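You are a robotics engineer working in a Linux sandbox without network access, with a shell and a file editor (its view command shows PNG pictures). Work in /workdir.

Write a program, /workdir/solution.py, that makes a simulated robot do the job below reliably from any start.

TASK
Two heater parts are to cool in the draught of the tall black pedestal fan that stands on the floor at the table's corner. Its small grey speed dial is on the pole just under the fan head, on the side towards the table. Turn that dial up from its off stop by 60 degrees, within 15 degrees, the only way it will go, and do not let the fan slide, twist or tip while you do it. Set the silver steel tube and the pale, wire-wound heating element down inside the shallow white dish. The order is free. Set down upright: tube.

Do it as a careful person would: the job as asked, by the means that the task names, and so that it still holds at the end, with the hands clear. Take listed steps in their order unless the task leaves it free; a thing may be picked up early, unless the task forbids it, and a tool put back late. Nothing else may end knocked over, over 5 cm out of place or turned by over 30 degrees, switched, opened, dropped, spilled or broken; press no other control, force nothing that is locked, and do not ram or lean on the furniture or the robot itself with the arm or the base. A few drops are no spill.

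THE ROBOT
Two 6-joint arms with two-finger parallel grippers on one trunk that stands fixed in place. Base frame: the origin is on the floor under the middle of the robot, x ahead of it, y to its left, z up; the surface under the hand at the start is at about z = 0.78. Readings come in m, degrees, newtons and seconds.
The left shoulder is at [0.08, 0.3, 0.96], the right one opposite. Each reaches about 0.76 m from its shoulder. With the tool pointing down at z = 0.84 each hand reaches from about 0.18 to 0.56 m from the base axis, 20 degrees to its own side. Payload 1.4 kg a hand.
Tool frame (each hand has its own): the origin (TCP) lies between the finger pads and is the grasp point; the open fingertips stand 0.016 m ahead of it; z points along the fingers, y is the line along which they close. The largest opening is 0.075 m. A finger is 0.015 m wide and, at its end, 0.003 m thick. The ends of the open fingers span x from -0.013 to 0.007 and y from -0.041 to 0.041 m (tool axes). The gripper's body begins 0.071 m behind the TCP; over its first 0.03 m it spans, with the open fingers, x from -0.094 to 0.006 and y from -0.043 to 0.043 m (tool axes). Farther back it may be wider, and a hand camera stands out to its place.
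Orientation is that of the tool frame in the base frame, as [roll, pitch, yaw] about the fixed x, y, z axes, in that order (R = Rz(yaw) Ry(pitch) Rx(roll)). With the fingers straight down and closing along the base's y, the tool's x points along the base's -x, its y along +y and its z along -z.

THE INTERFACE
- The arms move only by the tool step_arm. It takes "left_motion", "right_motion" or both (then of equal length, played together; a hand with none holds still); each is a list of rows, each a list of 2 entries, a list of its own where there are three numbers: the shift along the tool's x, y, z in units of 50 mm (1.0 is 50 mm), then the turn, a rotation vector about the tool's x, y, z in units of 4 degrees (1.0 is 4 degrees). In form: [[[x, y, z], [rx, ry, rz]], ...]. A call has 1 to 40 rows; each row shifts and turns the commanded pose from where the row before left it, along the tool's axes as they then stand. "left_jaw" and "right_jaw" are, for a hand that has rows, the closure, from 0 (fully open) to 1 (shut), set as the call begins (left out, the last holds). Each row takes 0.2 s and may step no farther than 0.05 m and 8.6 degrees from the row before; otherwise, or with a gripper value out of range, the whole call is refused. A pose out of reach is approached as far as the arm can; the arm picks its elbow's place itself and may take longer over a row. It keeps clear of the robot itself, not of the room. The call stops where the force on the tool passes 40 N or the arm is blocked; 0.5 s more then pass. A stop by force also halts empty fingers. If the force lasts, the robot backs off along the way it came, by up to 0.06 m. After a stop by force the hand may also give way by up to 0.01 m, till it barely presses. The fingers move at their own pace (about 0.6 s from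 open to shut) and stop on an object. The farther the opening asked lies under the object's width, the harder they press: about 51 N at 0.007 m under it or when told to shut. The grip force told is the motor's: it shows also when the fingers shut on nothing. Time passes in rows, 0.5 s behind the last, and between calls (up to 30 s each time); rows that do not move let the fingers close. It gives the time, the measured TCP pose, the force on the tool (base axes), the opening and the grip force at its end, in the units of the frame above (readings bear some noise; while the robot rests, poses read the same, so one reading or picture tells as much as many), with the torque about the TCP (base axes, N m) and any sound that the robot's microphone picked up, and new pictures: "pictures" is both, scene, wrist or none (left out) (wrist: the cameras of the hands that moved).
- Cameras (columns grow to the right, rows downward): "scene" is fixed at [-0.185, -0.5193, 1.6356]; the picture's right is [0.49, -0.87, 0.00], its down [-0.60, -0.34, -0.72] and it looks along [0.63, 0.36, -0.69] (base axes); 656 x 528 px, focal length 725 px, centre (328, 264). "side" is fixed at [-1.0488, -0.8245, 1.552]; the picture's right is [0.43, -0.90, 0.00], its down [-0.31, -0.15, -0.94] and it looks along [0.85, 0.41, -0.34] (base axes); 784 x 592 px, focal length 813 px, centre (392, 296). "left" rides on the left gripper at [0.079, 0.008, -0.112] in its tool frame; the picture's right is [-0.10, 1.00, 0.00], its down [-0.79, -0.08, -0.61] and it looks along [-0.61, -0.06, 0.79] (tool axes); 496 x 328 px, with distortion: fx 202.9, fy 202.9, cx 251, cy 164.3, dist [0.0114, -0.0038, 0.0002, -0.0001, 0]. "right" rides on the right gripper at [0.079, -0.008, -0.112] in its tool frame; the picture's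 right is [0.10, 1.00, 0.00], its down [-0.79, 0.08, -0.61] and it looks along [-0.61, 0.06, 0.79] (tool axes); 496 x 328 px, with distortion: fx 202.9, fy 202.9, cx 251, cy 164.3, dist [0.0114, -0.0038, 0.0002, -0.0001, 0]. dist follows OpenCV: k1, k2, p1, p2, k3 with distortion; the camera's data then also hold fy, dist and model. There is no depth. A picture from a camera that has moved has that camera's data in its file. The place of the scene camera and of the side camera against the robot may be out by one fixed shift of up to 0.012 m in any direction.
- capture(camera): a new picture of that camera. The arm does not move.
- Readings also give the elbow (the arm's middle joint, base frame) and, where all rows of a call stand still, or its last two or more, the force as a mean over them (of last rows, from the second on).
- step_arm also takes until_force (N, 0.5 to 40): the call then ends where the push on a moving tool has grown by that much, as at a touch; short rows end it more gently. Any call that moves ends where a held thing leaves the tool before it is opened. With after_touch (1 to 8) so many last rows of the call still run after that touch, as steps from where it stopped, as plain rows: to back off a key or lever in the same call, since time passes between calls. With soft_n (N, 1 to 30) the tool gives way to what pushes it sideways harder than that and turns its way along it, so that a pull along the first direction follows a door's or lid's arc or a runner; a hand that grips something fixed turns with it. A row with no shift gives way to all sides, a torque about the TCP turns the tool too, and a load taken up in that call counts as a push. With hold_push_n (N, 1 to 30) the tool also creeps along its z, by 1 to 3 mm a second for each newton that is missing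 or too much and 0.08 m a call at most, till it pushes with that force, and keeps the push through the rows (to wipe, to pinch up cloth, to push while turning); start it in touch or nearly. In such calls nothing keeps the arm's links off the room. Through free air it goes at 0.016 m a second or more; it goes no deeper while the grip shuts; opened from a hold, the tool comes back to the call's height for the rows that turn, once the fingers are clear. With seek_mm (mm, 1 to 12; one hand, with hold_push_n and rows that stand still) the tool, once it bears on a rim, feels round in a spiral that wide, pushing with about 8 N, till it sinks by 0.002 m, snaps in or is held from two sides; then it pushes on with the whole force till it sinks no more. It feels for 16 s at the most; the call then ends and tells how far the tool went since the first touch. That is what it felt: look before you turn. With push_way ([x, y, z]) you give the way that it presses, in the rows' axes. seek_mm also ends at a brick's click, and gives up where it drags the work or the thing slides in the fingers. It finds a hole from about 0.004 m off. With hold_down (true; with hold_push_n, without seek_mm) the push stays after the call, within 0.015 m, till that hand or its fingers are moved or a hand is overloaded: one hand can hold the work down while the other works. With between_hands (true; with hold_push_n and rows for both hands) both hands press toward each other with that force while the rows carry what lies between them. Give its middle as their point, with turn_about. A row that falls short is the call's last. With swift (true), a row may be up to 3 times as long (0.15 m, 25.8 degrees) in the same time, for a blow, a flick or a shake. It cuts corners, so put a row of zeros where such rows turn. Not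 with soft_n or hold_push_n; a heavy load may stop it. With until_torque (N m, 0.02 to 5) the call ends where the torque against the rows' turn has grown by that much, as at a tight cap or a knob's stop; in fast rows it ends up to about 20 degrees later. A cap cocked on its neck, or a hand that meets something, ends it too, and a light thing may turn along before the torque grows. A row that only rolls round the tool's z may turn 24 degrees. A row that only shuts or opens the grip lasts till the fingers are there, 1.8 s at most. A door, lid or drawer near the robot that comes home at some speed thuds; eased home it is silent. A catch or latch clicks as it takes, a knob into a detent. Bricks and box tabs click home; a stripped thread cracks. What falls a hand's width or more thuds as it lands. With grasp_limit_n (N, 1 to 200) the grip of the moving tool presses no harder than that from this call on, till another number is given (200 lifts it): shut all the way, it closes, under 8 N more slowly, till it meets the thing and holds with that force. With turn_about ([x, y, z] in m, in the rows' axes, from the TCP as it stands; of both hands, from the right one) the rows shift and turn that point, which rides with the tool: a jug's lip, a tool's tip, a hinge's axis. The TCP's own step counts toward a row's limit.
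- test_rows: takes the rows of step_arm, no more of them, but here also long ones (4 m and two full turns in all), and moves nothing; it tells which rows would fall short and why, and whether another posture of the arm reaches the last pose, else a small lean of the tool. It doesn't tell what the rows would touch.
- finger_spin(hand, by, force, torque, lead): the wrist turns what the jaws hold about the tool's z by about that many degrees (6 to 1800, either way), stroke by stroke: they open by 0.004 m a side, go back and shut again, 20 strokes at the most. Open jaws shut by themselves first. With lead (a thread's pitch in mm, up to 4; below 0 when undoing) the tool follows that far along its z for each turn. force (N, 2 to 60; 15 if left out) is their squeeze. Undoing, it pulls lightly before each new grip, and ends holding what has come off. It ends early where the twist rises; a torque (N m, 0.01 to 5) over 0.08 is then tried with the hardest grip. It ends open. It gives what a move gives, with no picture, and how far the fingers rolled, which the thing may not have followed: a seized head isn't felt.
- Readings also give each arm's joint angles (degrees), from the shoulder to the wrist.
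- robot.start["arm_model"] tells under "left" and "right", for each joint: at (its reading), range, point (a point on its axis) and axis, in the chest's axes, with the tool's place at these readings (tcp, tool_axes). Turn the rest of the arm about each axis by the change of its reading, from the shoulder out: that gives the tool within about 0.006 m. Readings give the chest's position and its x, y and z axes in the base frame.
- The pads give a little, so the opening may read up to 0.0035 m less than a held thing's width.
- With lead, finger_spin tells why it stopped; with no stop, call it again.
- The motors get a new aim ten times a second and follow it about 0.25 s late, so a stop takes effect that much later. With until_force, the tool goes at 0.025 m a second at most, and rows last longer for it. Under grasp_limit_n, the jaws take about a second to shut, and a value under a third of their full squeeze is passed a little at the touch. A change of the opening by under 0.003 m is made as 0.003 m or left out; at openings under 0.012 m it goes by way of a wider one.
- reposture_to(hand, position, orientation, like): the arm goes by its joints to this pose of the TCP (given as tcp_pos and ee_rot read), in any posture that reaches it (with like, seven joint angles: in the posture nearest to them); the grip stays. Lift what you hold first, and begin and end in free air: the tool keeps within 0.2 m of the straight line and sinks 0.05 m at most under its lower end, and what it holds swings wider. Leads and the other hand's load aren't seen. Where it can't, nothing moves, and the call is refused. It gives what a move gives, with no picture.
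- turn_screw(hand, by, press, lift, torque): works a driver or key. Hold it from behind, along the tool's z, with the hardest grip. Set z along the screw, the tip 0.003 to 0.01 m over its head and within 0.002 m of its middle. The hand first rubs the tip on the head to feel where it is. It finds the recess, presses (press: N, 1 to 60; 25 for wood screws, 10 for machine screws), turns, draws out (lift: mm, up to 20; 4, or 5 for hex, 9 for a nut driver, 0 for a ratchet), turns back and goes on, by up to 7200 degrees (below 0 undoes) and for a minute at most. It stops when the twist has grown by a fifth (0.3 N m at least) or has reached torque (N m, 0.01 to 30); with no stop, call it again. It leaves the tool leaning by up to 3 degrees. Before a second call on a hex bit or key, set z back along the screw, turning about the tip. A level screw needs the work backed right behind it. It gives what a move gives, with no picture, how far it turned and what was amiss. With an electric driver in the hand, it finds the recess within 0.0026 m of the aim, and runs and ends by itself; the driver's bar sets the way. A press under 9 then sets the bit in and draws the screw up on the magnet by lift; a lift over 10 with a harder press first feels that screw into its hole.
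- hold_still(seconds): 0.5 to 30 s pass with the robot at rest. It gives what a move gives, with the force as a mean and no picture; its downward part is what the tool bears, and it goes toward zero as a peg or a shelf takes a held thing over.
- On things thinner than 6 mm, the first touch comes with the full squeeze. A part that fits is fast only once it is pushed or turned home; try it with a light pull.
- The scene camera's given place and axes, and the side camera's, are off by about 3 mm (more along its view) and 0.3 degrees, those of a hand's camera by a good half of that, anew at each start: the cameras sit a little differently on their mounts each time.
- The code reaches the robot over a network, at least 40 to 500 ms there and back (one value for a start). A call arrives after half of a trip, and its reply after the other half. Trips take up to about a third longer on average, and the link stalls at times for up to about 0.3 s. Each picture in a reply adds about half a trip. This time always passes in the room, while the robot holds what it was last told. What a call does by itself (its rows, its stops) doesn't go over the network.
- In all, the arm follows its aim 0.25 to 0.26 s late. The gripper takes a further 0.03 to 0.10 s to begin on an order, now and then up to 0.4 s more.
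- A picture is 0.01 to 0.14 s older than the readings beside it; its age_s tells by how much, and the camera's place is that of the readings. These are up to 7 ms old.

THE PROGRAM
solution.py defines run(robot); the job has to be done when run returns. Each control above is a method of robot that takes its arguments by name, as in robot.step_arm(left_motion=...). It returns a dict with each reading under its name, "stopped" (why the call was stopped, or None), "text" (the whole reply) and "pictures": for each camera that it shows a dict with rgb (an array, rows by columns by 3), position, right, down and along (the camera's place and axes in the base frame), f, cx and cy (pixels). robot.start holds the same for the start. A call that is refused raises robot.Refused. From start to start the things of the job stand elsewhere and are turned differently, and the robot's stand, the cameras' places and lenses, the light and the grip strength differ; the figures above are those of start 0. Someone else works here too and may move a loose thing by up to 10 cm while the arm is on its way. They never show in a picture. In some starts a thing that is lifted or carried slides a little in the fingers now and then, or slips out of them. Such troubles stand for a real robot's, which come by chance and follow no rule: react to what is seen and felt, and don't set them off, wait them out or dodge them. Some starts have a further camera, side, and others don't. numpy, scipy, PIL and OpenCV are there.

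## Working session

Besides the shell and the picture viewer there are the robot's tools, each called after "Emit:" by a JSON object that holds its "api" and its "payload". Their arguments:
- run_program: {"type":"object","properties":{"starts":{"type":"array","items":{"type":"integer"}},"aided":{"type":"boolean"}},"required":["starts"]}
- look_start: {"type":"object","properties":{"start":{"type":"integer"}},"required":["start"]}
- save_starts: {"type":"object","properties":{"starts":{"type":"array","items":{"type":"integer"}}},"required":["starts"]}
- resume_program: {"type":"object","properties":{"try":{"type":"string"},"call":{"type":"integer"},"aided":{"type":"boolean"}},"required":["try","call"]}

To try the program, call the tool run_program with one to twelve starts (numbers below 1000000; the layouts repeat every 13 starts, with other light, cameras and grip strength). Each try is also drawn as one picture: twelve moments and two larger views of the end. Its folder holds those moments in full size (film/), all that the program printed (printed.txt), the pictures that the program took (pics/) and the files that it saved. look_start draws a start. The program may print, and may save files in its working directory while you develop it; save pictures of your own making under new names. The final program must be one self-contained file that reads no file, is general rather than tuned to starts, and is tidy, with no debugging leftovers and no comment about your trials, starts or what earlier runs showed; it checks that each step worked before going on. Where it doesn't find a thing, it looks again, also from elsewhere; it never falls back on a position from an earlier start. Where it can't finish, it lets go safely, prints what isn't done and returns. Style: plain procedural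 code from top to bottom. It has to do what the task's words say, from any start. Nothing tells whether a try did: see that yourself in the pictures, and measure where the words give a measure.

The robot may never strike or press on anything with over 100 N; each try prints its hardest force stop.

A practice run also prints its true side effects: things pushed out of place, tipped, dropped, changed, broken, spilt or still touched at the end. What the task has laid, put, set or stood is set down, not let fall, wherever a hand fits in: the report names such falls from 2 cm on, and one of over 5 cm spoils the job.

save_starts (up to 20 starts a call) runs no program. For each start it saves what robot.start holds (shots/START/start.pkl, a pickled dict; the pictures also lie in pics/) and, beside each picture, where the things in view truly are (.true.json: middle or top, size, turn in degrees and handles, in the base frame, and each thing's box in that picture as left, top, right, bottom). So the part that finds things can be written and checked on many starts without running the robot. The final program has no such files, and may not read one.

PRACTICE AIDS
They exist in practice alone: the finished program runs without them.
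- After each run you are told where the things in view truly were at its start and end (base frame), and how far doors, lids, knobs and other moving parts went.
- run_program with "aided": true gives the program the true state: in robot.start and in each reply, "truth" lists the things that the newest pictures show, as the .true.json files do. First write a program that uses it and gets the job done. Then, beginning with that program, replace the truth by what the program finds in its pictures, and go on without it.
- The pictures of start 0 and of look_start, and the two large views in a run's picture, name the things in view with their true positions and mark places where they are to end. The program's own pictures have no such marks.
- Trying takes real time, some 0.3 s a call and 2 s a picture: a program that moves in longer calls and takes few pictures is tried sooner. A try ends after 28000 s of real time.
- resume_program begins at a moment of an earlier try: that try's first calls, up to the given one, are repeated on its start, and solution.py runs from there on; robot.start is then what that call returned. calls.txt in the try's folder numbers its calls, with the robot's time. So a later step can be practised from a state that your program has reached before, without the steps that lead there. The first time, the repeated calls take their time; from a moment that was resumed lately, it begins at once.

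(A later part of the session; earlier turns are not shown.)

```bash
cd /workdir; ls; ls dev runs; wc -l dev/*.py solution.py
```

```text
dev
mont.py
pics
runs
shots
solution.py
start0
summ.py
v
zoom.py
dev:
__pycache__
bundle.pkl
bundle.py
core.py
dialplan.py
err_002_start0.pkl
err_004_start0.pkl
errstudy.py
g1.py
g2.py
g3.py
harness.py
k1.py
lib.py
m1.py
m2.py
m3.py
v1.py
v2.py
v3.py
v4.py
vis.py

runs:
002_start0
003_start0
003_start8
004_start0
004_start8
  124 dev/bundle.py
  316 dev/core.py
   26 dev/dialplan.py
   50 dev/errstudy.py
   11 dev/g1.py
   19 dev/g2.py
   14 dev/g3.py
   46 dev/harness.py
   11 dev/k1.py
   79 dev/lib.py
   22 dev/m1.py
   31 dev/m2.py
    9 dev/m3.py
   10 dev/v1.py
    8 dev/v2.py
   11 dev/v3.py
   11 dev/v4.py
  149 dev/vis.py
   28 solution.py
  975 total
```

```bash
cd /workdir; cat dev/core.py
```

```text
import numpy as np
import cv2
from scipy.spatial.transform import Rotation

# ---------------------------------------------------------------- geometry

X, Y, Z = np.eye(3)
TABLE_Z = 0.78


def turn(axis, angle):
    """Rotation matrices about a unit axis; the angle (degrees) may be an array."""
    a = np.radians(np.asarray(angle, float))[..., None, None]
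    k = np.cross(np.eye(3), axis)
    return np.eye(3) + np.sin(a) * k + (1 - np.cos(a)) * (k @ k)


def frame(rot, pos):
    rot, pos = np.asarray(rot, float), np.asarray(pos, float)
    out = np.zeros(np.broadcast_shapes(rot.shape[:-2], pos.shape[:-1]) + (4, 4))
    out[..., :3, :3], out[..., :3, 3], out[..., 3, 3] = rot, pos, 1
    return out


def shift(pos):
    return frame(np.eye(3), pos)


def flat(x, y, yaw, z=TABLE_Z):
    """The frame of something that stands on a level surface."""
    return frame(turn(Z, yaw), np.stack(np.broadcast_arrays(x, y, z), -1))


def inverse(pose):
    rot = np.swapaxes(pose[..., :3, :3], -1, -2)
    return frame(rot, -(rot @ pose[..., :3, 3:])[..., 0])


def carry(pose, points):
    return points @ np.swapaxes(pose[..., :3, :3], -1, -2) + pose[..., None, :3, 3]


def rotvec(rot):
    return Rotation.from_matrix(rot).as_rotvec()


def rotmat(vec):
    return Rotation.from_rotvec(vec).as_matrix()


def yaw_of(pose):
    return np.degrees(np.arctan2(pose[..., 1, 0], pose[..., 0, 0]))


def unit(v):
    return v / np.maximum(np.linalg.norm(v, axis=-1, keepdims=True), 1e-12)


def between(a, b, s):
    """Poses at the fractions s of the straight way from a to b."""
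    s = np.asarray(s, float)[:, None]
    vec = rotvec(a[:3, :3].T @ b[:3, :3])
    return frame(a[:3, :3] @ rotmat(s * vec), a[:3, 3] + s * (b[:3, 3] - a[:3, 3]))


def apart(a, b):
    """Distance (m) and angle (degrees) between poses."""
    cos = ((a[..., :3, :3] * b[..., :3, :3]).sum((-1, -2)) - 1) / 2
    return np.linalg.norm(a[..., :3, 3] - b[..., :3, 3], axis=-1), np.degrees(np.arccos(np.clip(cos, -1, 1)))


def combos(*values):
    return [g.ravel() for g in np.meshgrid(*values, indexing="ij")]


# ---------------------------------------------------------------- the arms

HANDS = ("right", "left")
SIDE = {"right": -1, "left": 1}
UPPER_ARM, FOREARM, FOREARM_OFFSET, WRIST_LINK = 0.264, 0.245, 0.06, 0.074
WRIST_TO_TCP = np.array([0.044, 0, 0.1663])
JOINT_LOW = np.array([-145, -88, 14, -88, -88, -118.0])
JOINT_HIGH = np.array([145, 118, 175, 88, 88, 118.0])
FULL_OPENING = 0.075


def arm_base(hand):
    return np.array([0.06, 0.3 * SIDE[hand], 0.96])


def link_frames(hand, q):
    """Frames of upper arm, forearm, wrist link and tool for joint angles q (the right arm's signs)."""
    q = np.moveaxis(np.asarray(q, float), -1, 0)
    upper = frame(turn(Z, q[0]), arm_base(hand)) @ frame(turn(Y, q[1]), 0.02 * X)
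    fore = upper @ frame(turn(Y, q[2]), UPPER_ARM * Z)
    wrist = fore @ frame(turn(Y, q[3]), FOREARM * Z - FOREARM_OFFSET * X) @ shift(WRIST_LINK * Z)
    tool = wrist @ frame(turn(X, q[4]) @ turn(Z, q[5]), 0 * Z) @ shift(WRIST_TO_TCP)
    return upper, fore, wrist, tool


def solve_joints(hand, pose):
    """Joint angles for tool poses, and how many degrees they keep from the limits (below 0: out of reach)."""
    rot = pose[..., :3, :3]
    w = pose[..., :3, 3] - rot @ WRIST_TO_TCP - arm_base(hand)
    q1 = np.degrees(np.arctan2(w[..., 1], w[..., 0]))
    m = turn(Z, -q1) @ rot
    pitch = np.arctan2(m[..., 0, 2], m[..., 2, 2]) % (2 * np.pi)
    out = np.hypot(w[..., 0], w[..., 1]) - 0.02 - WRIST_LINK * np.sin(pitch)
    up = w[..., 2] - WRIST_LINK * np.cos(pitch)
    fore = np.hypot(FOREARM, FOREARM_OFFSET)
    bend = np.arccos(np.clip((out ** 2 + up ** 2 - UPPER_ARM ** 2 - fore ** 2) / (2 * UPPER_ARM * fore), -1, 1))
    q2 = np.arctan2(out, up) - np.arctan2(fore * np.sin(bend), UPPER_ARM + fore * np.cos(bend))
    q3 = bend + np.arctan2(FOREARM_OFFSET, FOREARM)
    q = np.degrees(np.stack([np.radians(q1), q2, q3, pitch - q2 - q3, -np.arcsin(np.clip(m[..., 1, 2], -1, 1)),
                             np.arctan2(m[..., 1, 0], m[..., 1, 1])], -1))
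    return q, np.minimum(q - JOINT_LOW, JOINT_HIGH - q).min(-1)


def beads(a, b, n):
    return np.linspace(np.array(a, float), np.array(b, float), n)


def hand_balls(hand, opening):
    """Balls (x, y, z, radius) in the tool frame that cover the gripper."""
    balls = [beads([-0.044, 0, -0.1, 0.034], [-0.044, 0, -0.166, 0.036], 3),
             beads([0.0, 0.008 * SIDE[hand], -0.12, 0.009], [0.06, 0.008 * SIDE[hand], -0.124, 0.009], 4),
             [[0.087, 0.008 * SIDE[hand], -0.122, 0.018]]]
    for s in (-1, 1):
        y = opening / 2
        balls += [beads([-0.005, s * 0.031, -0.076, 0.015], [-0.082, s * 0.031, -0.076, 0.015], 4),
                  beads([-0.003, s * (y + 0.012), -0.066, 0.013], [-0.082, s * (y + 0.012), -0.066, 0.013], 4),
                  beads([0.003, s * (y + 0.001), 0.013, 0.003], [-0.002, s * (y + 0.009), -0.046, 0.01], 7),
                  beads([-0.006, s * (y + 0.001), 0.011, 0.003], [-0.058, s * (y + 0.009), -0.048, 0.01], 7)]
    return np.vstack(balls + [[[-0.005, 0, -0.076, 0.015], [-0.082, 0, -0.076, 0.015]]])


LINK_BALLS = (beads([0, 0, 0.05, 0.045], [0, 0, UPPER_ARM, 0.052], 5),
              beads([-FOREARM_OFFSET, 0, 0.03, 0.05], [-FOREARM_OFFSET, 0, FOREARM, 0.042], 6),
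              np.array([[-0.03, 0, -0.05, 0.036], [-0.04, 0, 0, 0.036], [-0.07, 0, 0, 0.038]]))


def body_balls(hand, q, opening, load=None):
    """Centres and radii of the balls that cover an arm, its gripper and its load."""
    tool_balls = hand_balls(hand, opening) if load is None else np.vstack([hand_balls(hand, opening), load])
    parts = LINK_BALLS + (tool_balls,)
    centres = [carry(f, b[:, :3]) for f, b in zip(link_frames(hand, q), parts)]
    return np.concatenate(centres, -2), np.concatenate([b[:, 3] for b in parts])


# ---------------------------------------------------------------- obstacles: (shape, frame, size, extra room)

DIAL_Z, DIAL_OUT, DIAL_RADIUS = 0.955, 0.056, 0.014
HEAD_Z = 1.18
TUBE_RADIUS, TUBE_HEIGHT = 0.0175, 0.095
ELEMENT_HALF = np.array([0.05, 0.0155, 0.0155])
DISH_HALF, DISH_HEIGHT, DISH_WALL, DISH_FLOOR = np.array([0.09, 0.07]), 0.035, 0.006, 0.004


def block(pose, low, high, room=0.0):
    low, high = np.array(low, float), np.array(high, float)
    return "block", pose @ shift((low + high) / 2), (high - low) / 2, room


def rod(pose, radius, low, high, room=0.0):
    return "rod", pose @ shift((low + high) / 2 * Z), np.array([radius, (high - low) / 2]), room


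def fan_obstacles(fan, room):
    """The fan's frame is on the floor under the pole, with x the way that it blows."""
    head = fan @ frame(turn(Y, 90), HEAD_Z * Z)
    return [rod(fan, 0.02, 0, HEAD_Z, room), block(fan, [-0.033, -0.036, 0.89], [0.033, 0.036, 1.03], room),
            rod(head, 0.072, -0.13, 0.14, room), ("cage", head @ shift(0.215 * Z), None, room)]


def bench_obstacles(bench, room):
    """The bench's frame is at the corner of its top, with x along the edge that faces the fan."""
    return [block(bench, [0, -1.2, -0.8], [2.5, 0, 0]), block(bench, [0.075, -0.353, 0], [0.115, -0.313, 1.2], room),
            block(bench, [0, -0.9, 0.48], [2.5, -0.335, 0.55], room)]


def thing_obstacles(name, pose, room):
    if name == "tube":
        return [rod(pose, TUBE_RADIUS + 0.001, 0, TUBE_HEIGHT, room)]
    if name == "element":
        return [block(pose, -ELEMENT_HALF * [1, 1, 0], ELEMENT_HALF * [1, 1, 2], room)]
    (a, b), w, h = DISH_HALF, DISH_WALL, DISH_HEIGHT
    return [block(pose, [-a, -b, 0], [a, w - b, h], room), block(pose, [-a, b - w, 0], [a, b, h], room),
            block(pose, [-a, -b, 0], [w - a, b, h], room), block(pose, [a - w, -b, 0], [a, b, h], room)]


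ROBOT_OBSTACLES = [block(np.eye(4), [-0.1, -0.43, 0.81], [0.155, 0.43, 0.87], 0.005),
                   rod(shift([-0.02, 0, 0]), 0.05, 0, 1.7, 0.02)]


def distance(obstacle, points):
    shape, pose, size, room = obstacle
    p = (points - pose[:3, 3]) @ pose[:3, :3]
    if shape == "balls":
        return (np.linalg.norm(p[..., None, :] - size[:, :3], axis=-1) - size[:, 3]).min(-1) - room
    if shape == "block":
        d = np.abs(p) - size
    else:
        d = np.stack([np.hypot(p[..., 0], p[..., 1]), np.abs(p[..., 2])], -1)
        if shape == "rod":
            d = d - size
        else:
            depth = np.interp(d[..., 0], [0.1, 0.2, 0.25, 0.28, 0.3], [0.08, 0.06, 0.045, 0.03, 0.01])
            d = d - np.stack([np.full_like(depth, 0.3), depth], -1)
    return np.linalg.norm(np.maximum(d, 0), axis=-1) + np.minimum(d.max(-1), 0) - room


def gap(obstacles, centres, radii):
    return np.min([(distance(o, centres) - radii).min(-1) for o in obstacles], axis=0)


def clearance(hand, q, opening, obstacles, load=None):
    return gap(obstacles, *body_balls(hand, q, opening, load))


def plan_joint_path(hand, start, goal, opening, obstacles, load=None, wish=0.03):
    """Tool poses along a clear way through joint space, by up to two random waypoints; None if there is none."""
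    weight = np.array([1, 1, 0.8, 0.5, 0.4, 0.25]) / 120
    least = min(clearance(hand, np.array([start, goal]), opening, obstacles, load).min() - 0.002, 0.005)

    def cost(a, b):
        a, b = np.broadcast_arrays(np.atleast_2d(a), np.atleast_2d(b))
        length = np.linalg.norm((b - a) * weight, axis=-1)
        free = clearance(hand, np.linspace(a, b, 24), opening, obstacles, load)
        near = (np.maximum(1 - free / wish, 0) ** 2).mean(0)
        return np.where(free.min(0) < least, np.inf, length * (1 + 10 * near))

    rng = np.random.default_rng(1)
    via = start + rng.random((400, 1)) * (goal - start) + rng.normal(size=(400, 6)) * rng.random((400, 1)) * 40
    via = np.clip(via, JOINT_LOW + 8, JOINT_HIGH - 8)
    via = np.vstack([(start + goal) / 2, via[clearance(hand, via, opening, obstacles, load) > wish / 2][:120]])
    first, last = cost(start, via), cost(via, goal)
    i, j = combos(np.argsort(first + 0.8 * np.linalg.norm((via - goal) * weight, axis=1))[:10],
                  np.argsort(last + 0.8 * np.linalg.norm((via - start) * weight, axis=1))[:10])
    total = np.r_[first + last, first[i] + cost(via[i], via[j]) + last[j] + 0.05]
    i, j = np.r_[np.arange(len(via)), i], np.r_[np.arange(len(via)), j]
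    best = np.argmin(total)
    if not np.isfinite(total[best]):
        return None
    stops = [start, via[i[best]], via[j[best]], goal]
    return link_frames(hand, np.vstack([np.linspace(a, b, 40) for a, b in zip(stops, stops[1:])]))[3]


# ---------------------------------------------------------------- moving

STILL = [[0.0, 0.0, 0.0], [0.0, 0.0, 0.0]]


def read_pose(reply, hand):
    rot = Rotation.from_euler("xyz", reply[hand + "_ee_rot"], degrees=True).as_matrix()
    return frame(rot, reply[hand + "_tcp_pos"])


def pose_now(job, hand):
    return read_pose(job["reply"], hand)


def joints_now(job, hand):
    return solve_joints(hand, pose_now(job, hand))[0]


def opening_now(job, hand):
    return job["reply"][hand + "_width"]


def send(job, hand, poses, **options):
    """Command the poses one a row, and keep track of the commanded pose. Returns why the arm stopped, or None."""
    rows, last = [], job["command"][hand]
    for pose in poses:
        step = inverse(last) @ pose
        rows.append([(step[:3, 3] / 0.05).tolist(), (np.degrees(rotvec(step[:3, :3])) / 4).tolist()])
        last = pose
    if "opening" in options:
        options[hand + "_jaw"] = float(np.clip(1 - options.pop("opening") / FULL_OPENING, 0, 1))
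    job["reply"] = reply = job["robot"].step_arm(**{hand + "_motion": rows}, **options)
    lost = reply["stopped"] or apart(last, pose_now(job, hand))[0] > 0.03
    job["command"][hand] = pose_now(job, hand) if lost else last
    return reply["stopped"]


def follow(job, hand, poses, speed=0.1, **options):
    """Go through the poses at the given speed (m/s), with a soft start and stop."""
    poses = np.concatenate([job["command"][hand][None], poses])
    metres, degrees = apart(poses[:-1], poses[1:])
    way = np.r_[0, np.cumsum(np.maximum(metres, degrees * max(0.0035, speed / 40)) + 1e-9)]
    count = int(np.ceil(way[-1] / (speed * 0.2))) + 2
    ramp = np.minimum(np.minimum(np.arange(count), np.arange(count)[::-1]) + 0.7, 2)
    marks = np.minimum(np.cumsum(ramp) / ramp.sum() * way[-1], way[-1])
    index = np.clip(np.searchsorted(way, marks) - 1, 0, len(poses) - 2)
    rows = [between(poses[i], poses[i + 1], [(m - way[i]) / (way[i + 1] - way[i])])[0] for i, m in zip(index, marks)]
    for first in range(0, count, 40):
        stopped = send(job, hand, rows[first:first + 40], **options)
        if stopped:
            return stopped
    return None


def wait(job, hand, rows=1, **options):
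    return send(job, hand, [job["command"][hand]] * rows, **options)


def settle(job, hand, goal, within=0.0015, tries=4):
    """Lead the command on until the soft arm has come to the goal."""
    for _ in range(tries):
        now, command = pose_now(job, hand), job["command"][hand]
        metres, degrees = apart(now, goal)
        if metres < within and degrees < 1.2:
            break
        aim = frame(goal[:3, :3] @ now[:3, :3].T @ command[:3, :3], command[:3, 3] + goal[:3, 3] - now[:3, 3])
        if follow(job, hand, aim[None], 0.05):
            break
    return apart(pose_now(job, hand), goal)[0]
```

```bash
cd /workdir; cat dev/vis.py dev/harness.py dev/dialplan.py dev/lib.py
```

```text
from core import *

# ---------------------------------------------------------------- pictures


def project(view, points, camera=None):
    """Pixels of base-frame points; those behind or far beside the lens land outside the picture."""
    camera = view["camera"] if camera is None else camera
    p = (points - camera[:3, 3]) @ camera[:3, :3]
    xy = p[..., :2] / np.maximum(p[..., 2:], 0.005)
    r = np.minimum((xy ** 2).sum(-1, keepdims=True), 3)
    return xy * (1 + view["dist"][0] * r + view["dist"][1] * r * r) * view["focal"] + view["centre"]


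def sample(image, pixels):
    """Interpolated picture values at pixels of any array shape; zero outside."""
    flat_pixels = np.clip(pixels, -9, 9999).reshape(-1, 2).astype(np.float32)
    grid = np.pad(flat_pixels, ((0, -len(flat_pixels) % 512), (0, 0))).reshape(-1, 512, 2)
    values = cv2.remap(image, grid, None, cv2.INTER_LINEAR).reshape(grid.shape[0] * 512, -1)
    return values[:len(flat_pixels)].reshape(pixels.shape[:-1] + image.shape[2:])


def corners(low, high):
    return np.stack(combos(*zip(low, high)), -1).astype(float)


def circle(radius, z, count=24):
    a = np.linspace(0, 2 * np.pi, count, endpoint=False)
    return np.stack([radius * np.cos(a), radius * np.sin(a), np.full(count, z)], -1)


def cover(view, points, grow):
    """Mark as hidden the part of the picture that the convex body with these corners takes up."""
    pixels = np.clip(project(view, points), -4000, 4000).astype(np.int32)
    hull = cv2.convexHull(pixels)
    cv2.fillConvexPoly(view["free"], hull, 0)
    cv2.polylines(view["free"], [hull], True, 0, 2 * grow + 1)


def make_view(picture, reply, name):
    """A picture with its camera, the likely error of that camera's pose, and the robot masked out."""
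    rgb = picture["rgb"].astype(np.float32)
    axes = Rotation.from_matrix(np.array([picture[k] for k in ("right", "down", "along")]).T).as_matrix()
    view = {"camera": frame(axes, picture["position"]), "centre": np.array([picture["cx"], picture["cy"]]),
            "focal": np.array([picture["f"], picture.get("fy", picture["f"])]), "dist": picture.get("dist", (0, 0)),
            "image": np.log(cv2.GaussianBlur(rgb, (0, 0), 0.6) + 10), "free": np.ones(rgb.shape[:2], np.float32)}
    view["free"][[0, 1, -2, -1]] = view["free"][:, [0, 1, -2, -1]] = 0
    if name in HANDS:
        tool, half = read_pose(reply, name), reply[name + "_width"] / 2
        view["pivot"], view["doubt"] = tool[:3, 3], np.r_[[np.radians(3)] * 3, [0.005] * 3]
        cover(view, carry(tool, corners([-0.094, -0.046, -0.09], [0.009, 0.046, -0.061])), 4)
        for s in (-1, 1):
            finger = np.vstack([corners([-0.006, half, 0.015], [0.007, half + 0.003, 0.015]),
                                corners([-0.08, half, -0.075], [0.009, half + 0.026, -0.061]),
                                [[0.005, half + 0.019, -0.045]]])
            cover(view, carry(tool, finger * [1, s, 1]), 4)
    else:
        view["pivot"], view["doubt"] = view["camera"][:3, 3], np.r_[[np.radians(0.3)] * 3, [0.007] * 3]
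        for hand in HANDS:
            q = solve_joints(hand, read_pose(reply, hand))[0]
            centres, radii = body_balls(hand, q, reply[hand + "_width"])
            depths = (centres - view["camera"][:3, 3]) @ view["camera"][:3, 2]
            for pixel, size in zip(project(view, centres), (radii + 0.006) / np.maximum(depths, 0.1)):
                cv2.circle(view["free"], np.clip(pixel, -4000, 4000).astype(int).tolist(), int(size * picture["f"]), 0, -1)
    return view


# ---------------------------------------------------------------- edge models
# An edge model has one row for each point on an edge: its place, the edge's direction, and what lies to the
# left of that direction as the camera sees it (1: the brighter side, -1: the darker side, 0: either).


def trace(path, sign, step, closed=True):
    path = np.array(path, float)
    path = np.vstack([path, path[:1]]) if closed else path
    way = np.r_[0, np.cumsum(np.linalg.norm(np.diff(path, axis=0), axis=1))]
    count = max(int(round(way[-1] / step)), 1)
    marks = (np.arange(count) + 0.5) / count * way[-1]
    points = np.stack([np.interp(marks, way, c) for c in path.T], -1)
    return np.c_[points, unit(np.diff(path, axis=0))[np.searchsorted(way, marks) - 1], np.full(count, sign)]


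def outline(points, eye, sign, step):
    """The silhouette of a convex body, with the body to its left."""
    ahead = unit(points.mean(0) - eye)
    right = unit(np.cross(ahead, [0.3, 0.2, 1]))
    rays = (points - eye) / np.maximum((points - eye) @ ahead, 0.005)[:, None]
    plane = np.stack([rays @ right, rays @ np.cross(right, ahead)], -1).astype(np.float32)
    return trace(points[cv2.convexHull(plane, returnPoints=False)[:, 0]], sign, step)


def rectangle(a, b, z):
    return [[-a, -b, z], [a, -b, z], [a, b, z], [-a, b, z]]


def dish_edges(eye):
    return np.vstack([trace(rectangle(*DISH_HALF, DISH_HEIGHT), 1, 0.008),
                      trace(rectangle(*(DISH_HALF - DISH_WALL), DISH_HEIGHT), -1, 0.008)])


def tube_edges(eye):
    body = outline(np.vstack([circle(TUBE_RADIUS, 0.003), circle(TUBE_RADIUS, TUBE_HEIGHT)]), eye, -1, 0.004)
    body[:, 6] = 0
    mouth = trace(circle(TUBE_RADIUS - 0.0012, TUBE_HEIGHT), -1, 0.003)
    return np.vstack([body[body[:, 2] < TUBE_HEIGHT - 0.003], mouth])


def element_edges(eye):
    (a, b, _), inner = ELEMENT_HALF, 0.043
    body = outline(corners([-inner, 0.001 - b, 0.001], [inner, b - 0.001, 2 * b - 0.001]), eye, 0, 0.004)
    ends = trace(rectangle(inner, b, 2 * b), -1, 0.003)
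    return np.vstack([body[np.abs(body[:, 3]) > 0.9], ends[np.abs(ends[:, 4]) > 0.9]])


# ---------------------------------------------------------------- fitting


def eye_in(pose, camera):
    return (camera[:3, 3] - pose[:3, 3]) @ pose[:3, :3]


def edge_pixels(view, edges, pose, camera=None):
    """Where the edge points lie in the picture, and the direction to their left."""
    pixels = project(view, carry(pose, edges[:, :3]), camera)
    along = unit(project(view, carry(pose, edges[:, :3] + 0.001 * edges[:, 3:6]), camera) - pixels)
    return pixels, np.stack([along[..., 1], -along[..., 0]], -1)


def contrast(step, sign):
    """How well a colour step across an edge agrees with what the model expects there."""
    return np.where(sign == 0, np.sqrt((step ** 2).mean(-1)), step.mean(-1) * sign)


def find_edges(view, edges, pose, camera, reach):
    """For each edge point: its pixel and normal, how far along the normal an edge lies, and how clear it is."""
    pixels, normals = edge_pixels(view, edges, pose, camera)
    marks = np.arange(-reach - 1.5, reach + 1.6, 0.5)
    line = pixels[:, None] + marks[:, None] * normals[:, None]
    beside = normals[:, None, ::-1] * [1, -1]
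    colours = sum(sample(view["image"], line + k * beside) for k in (-1, 0, 1)) / 3
    strength = contrast(colours[:, 4:] - colours[:, :-4], edges[:, 6:7])
    strength *= sample(view["free"], line[:, 2:-2]) > 0.99
    marks, left, middle, right = marks[3:-3], strength[:, :-2], strength[:, 1:-1], strength[:, 2:]
    peaks = np.where((middle > left) & (middle >= right), np.tanh(middle / 0.12), 0)
    rows, best = np.arange(len(edges)), np.argmax(peaks * np.exp(-(marks / reach) ** 2), 1)
    a, b, c = left[rows, best], middle[rows, best], right[rows, best]
    offsets = marks[best] + 0.25 * (a - c) / np.minimum(a - 2 * b + c, -1e-9)
    seen = sample(view["free"], pixels) > 0.99
    return pixels, normals, np.clip(offsets, -reach, reach), np.maximum(peaks[rows, best], 0) * seen, seen
import pickle, numpy as np, time
from core import *
from lib import truth
from dialplan import truth_world, dial_pose
np.set_printoptions(precision=4,suppress=True,linewidth=200)
class Rec:
    def __init__(s,robot):
        s.r=robot; s.start=robot.start; s.Refused=robot.Refused; s.log=[('start',{},robot.start)]
    def __getattr__(s,n):
        f=getattr(s.r,n)
        def g(**k):
            r=f(**k); s.log.append((n,k,r)); return r
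        return g
    def save(s): pickle.dump(s.log,open('log.pkl','wb'))
def newjob(robot):
    return {'robot':robot,'reply':robot.start,'command':{h:read_pose(robot.start,h) for h in HANDS}}
def all_obs(job,W,hand,room=0.01):
    o=fan_obstacles(W['fan'],room)+bench_obstacles(W['bench'],room)+ROBOT_OBSTACLES
    for k in('tube','element','dish'): o+=thing_obstacles(k,W[k],room)
    if job:
        other=HANDS[hand=='right']; c,r=body_balls(other,joints_now(job,other),opening_now(job,other))
        o.append(('balls',np.eye(4),np.c_[c,r][::2],0.03))
    return o
def travel(job,hand,goal,obs,speed=0.15,**k):
    q,m=solve_joints(hand,goal)
    path=plan_joint_path(hand,joints_now(job,hand),q,opening_now(job,hand),obs)
    if path is None: return 'no path'
    return follow(job,hand,path,speed,**k)
CAM_POS=lambda h: np.array([0.079,0.008*SIDE[h],-0.112])
def views(hand,target,obs,n,rng,dist=(0.13,0.25),minclear=0.015,N=40000):
    R=Rotation.random(N,random_state=rng.integers(1e6)).as_matrix()
    along=np.array([-0.61,0,0.79]); up=np.array([0.79,0,0.61])
    d=unit(along+up*rng.uniform(0.05,0.55,(N,1))+Y*rng.uniform(-0.5,0.5,(N,1)))*rng.uniform(*dist,(N,1))
    P=frame(R,target-(R@(d+CAM_POS(hand))[...,None])[...,0])
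    q,m=solve_joints(hand,P); P,q=P[m>8],q[m>8]
    ok=clearance(hand,q,0.075,obs)>minclear
    return P[ok],q[ok]
def spread(F,n):
    idx=[0]
    for _ in range(n-1): idx.append(int(np.argmax(np.min(np.linalg.norm(F[:,None]-F[idx],axis=-1),1))))
    return idx
def order(q0,q):
    left=list(range(len(q))); out=[]
    while left:
        i=min(left,key=lambda i:np.linalg.norm((q[i]-q0)*[1,1,1,.6,.5,.4])); left.remove(i); out.append(i); q0=q[i]
    return out
from core import *
from lib import load, room2base
def truth_world(T):
    R,t=room2base(T); B=frame(R,t)
    n=R@np.array([0.5,-0.8660254,0]); D=np.array(T['dial']['centre']); pole=D-0.053*n
    W={'fan':flat(pole[0],pole[1],np.degrees(np.arctan2(n[1],n[0])),0.0),'bench':B@flat(0.25,-0.252,0.)}
    for k in('tube','element','dish'):
        c=T[k]['centre']; W[k]=flat(c[0],c[1],T[k]['yaw'],T[k]['foot_top_z'][0])
    return W
def dial_pose(fan,phi,skew,flip,side,off=0.0,depth=0.0):
    # side=+1: hand on the fan's -y side, pointing +y.  phi: elevation of the hand. skew>0: hand further out
    z=np.array([0,side,0.]); x=np.array([flip,0,0.]); R0=np.array([x,np.cross(z,x),z]).T
    R=turn(X,-side*np.asarray(phi))@turn(Z,side*np.asarray(skew))@R0
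    return fan@frame(R,np.array([DIAL_OUT+off,0,DIAL_Z]))@shift(depth*Z)
if __name__=='__main__':
  for s in [0,1,2,3,4,5,6,7,8]:
    d,T=load(s); W=truth_world(T)
    obs=fan_obstacles(W['fan'],0)+bench_obstacles(W['bench'],0)+ROBOT_OBSTACLES
    for h in HANDS:
        for flip in(1,-1):
            for skew in([-10,0,10] if flip<0 else [20,30,40,50]):
                ph=np.arange(-60,70,5.)
                P=dial_pose(W['fan'],ph,skew,flip,1)
                q,m=solve_joints(h,P); c=clearance(h,q,0.045,obs)
                ok=(m>3)&(c>0.003)
                if ok.any(): print(s,h,'flip',flip,'skew',skew,'range',ph[ok].min(),ph[ok].max(),'clear',np.round(c[ok][::2]*1000).astype(int),'q',q[ok][ok.sum()//2].round())
import pickle, json, numpy as np, cv2
def load(s):
    d=pickle.load(open(f'/workdir/shots/{s}/start.pkl','rb'))
    t=json.load(open(f'/workdir/shots/{s}/pics/000_scene.true.json'))['things']
    return d,truth(t)
def truth(t):
    T={}
    for x in t:
        n=x['name']
        if 'dial' in n: T['dial']=x
        elif 'element' in n: T['element']=x
        elif 'tube' in n: T['tube']=x
        elif 'dish' in n and 'centre' in x: T['dish']=x
    return T
def Rz(a):
    c,s=np.cos(a),np.sin(a); return np.array([[c,-s,0],[s,c,0],[0,0,1.]])
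def room2base(T):
    a=T['dial']['axis']; ang=np.round(np.degrees(np.arctan2(a[1],a[0]))/15)*15-120
    R=Rz(np.radians(ang)); t=np.array(T['dial']['centre'])-R@np.array([0.623,0.11,0.955])
    return R,t
def camR(p): return np.array([p['right'],p['down'],p['along']],float)
def proj(p,P):
    q=(np.asarray(P,float)-np.array(p['position']))@camR(p).T
    x=q[...,0]/q[...,2]; y=q[...,1]/q[...,2]
    if 'dist' in p:
        k1,k2,p1,p2,k3=p['dist']; r=x*x+y*y; g=1+k1*r+k2*r*r+k3*r**3
        x,y=x*g+2*p1*x*y+p2*(r+2*x*x),y*g+p1*(r+2*y*y)+2*p2*x*y
    return np.stack([p['f']*x+p['cx'],p.get('fy',p['f'])*y+p['cy']],-1)
def ray(p,uv):
    uv=np.asarray(uv,float); x=(uv[...,0]-p['cx'])/p['f']; y=(uv[...,1]-p['cy'])/p.get('fy',p['f'])
    if 'dist' in p:
        k1,k2=p['dist'][:2]; x0,y0=x,y
        for _ in range(4):
            r=x*x+y*y; g=1+k1*r+k2*r*r; x,y=x0/g,y0/g
    d=np.stack([x,y,np.ones_like(x)],-1)@camR(p); return d/np.linalg.norm(d,axis=-1,keepdims=True)
def onz(p,uv,z):
    d=ray(p,uv); o=np.array(p['position']); return o+d*((z-o[2])/d[...,2])[...,None]
def tri(rays):
    A=np.zeros((3,3));b=np.zeros(3)
    for o,d in rays:
        M=np.eye(3)-np.outer(d,d); A+=M; b+=M@o
    x=np.linalg.solve(A,b); return x,[round(float(np.linalg.norm(np.cross(x-o,d))),4) for o,d in rays]
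def draw(im,p,P,col=(0,255,255),k=1,closed=False,off=(0,0)):
    P=np.asarray(P,float)
    z=(P-np.array(p['position']))@np.array(p['along'])
    uv=(proj(p,P)-np.array(off)+0.5)*k-0.5
    n=len(P)
    for i in range(n if closed else n-1):
        j=(i+1)%n
        if z[i]>0.02 and z[j]>0.02 and np.abs(uv[[i,j]]).max()<2e4:
            cv2.line(im,tuple(np.round(uv[i]*16).astype(int).tolist()),tuple(np.round(uv[j]*16).astype(int).tolist()),col,1,cv2.LINE_AA,4)
def gam(im,g=0.6): return (255*(im/255.)**g).astype(np.uint8)
def grid(ims,n):
    H=max(i.shape[0] for i in ims); W=max(i.shape[1] for i in ims)
    M=np.zeros((H*((len(ims)+n-1)//n),W*n,3),np.uint8)
    for k,i in enumerate(ims): M[k//n*H:k//n*H+i.shape[0],k%n*W:k%n*W+i.shape[1]]=i
    return M
n0=np.array([0.5,-0.8660254,0]); u0=np.array([0.8660254,0.5,0]); zz=np.array([0,0,1.])
def circ(c,a,b,r,N=48):
    t=np.linspace(0,2*np.pi,N+1)[:,None]; return c+r*(np.cos(t)*a+np.sin(t)*b)
def box(c,ax,h,N=6):
    L=[]
    for i in range(3):
        j,k=(i+1)%3,(i+2)%3
        for a in(-1,1):
            for b in(-1,1):
                o=c+a*h[j]*ax[j]+b*h[k]*ax[k]; L.append(np.linspace(o-h[i]*ax[i],o+h[i]*ax[i],N))
    return L
def truth_curves(T):
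    R,t=room2base(T); I=np.eye(3)
    D=np.array([0.623,0.11,0.955]); pole=D-0.053*n0; pole[2]=0
    C=[circ(pole+0.02*zz,n0,u0,0.2),np.linspace(pole,pole+1.18*zz,30),circ(D+0.005*n0,u0,zz,0.014),np.linspace([1.5,-0.252,0.78],[0.25,-0.252,0.78],30),np.linspace([0.25,-0.252,0.78],[0.25,-0.62,0.78],30)]
    C=[c@R.T+t for c in C]
    for k in('element','dish'):
        if k in T: C+=box(np.array(T[k]['centre']),Rz(np.radians(T[k]['yaw'])).T,np.array(T[k]['size'])/2)
    if 'tube' in T:
        c=np.array(T['tube']['centre'])
        C+=[circ(c+0.0475*zz,I[0],I[1],0.0175),circ(c-0.0475*zz,I[0],I[1],0.019)]
    return C
```

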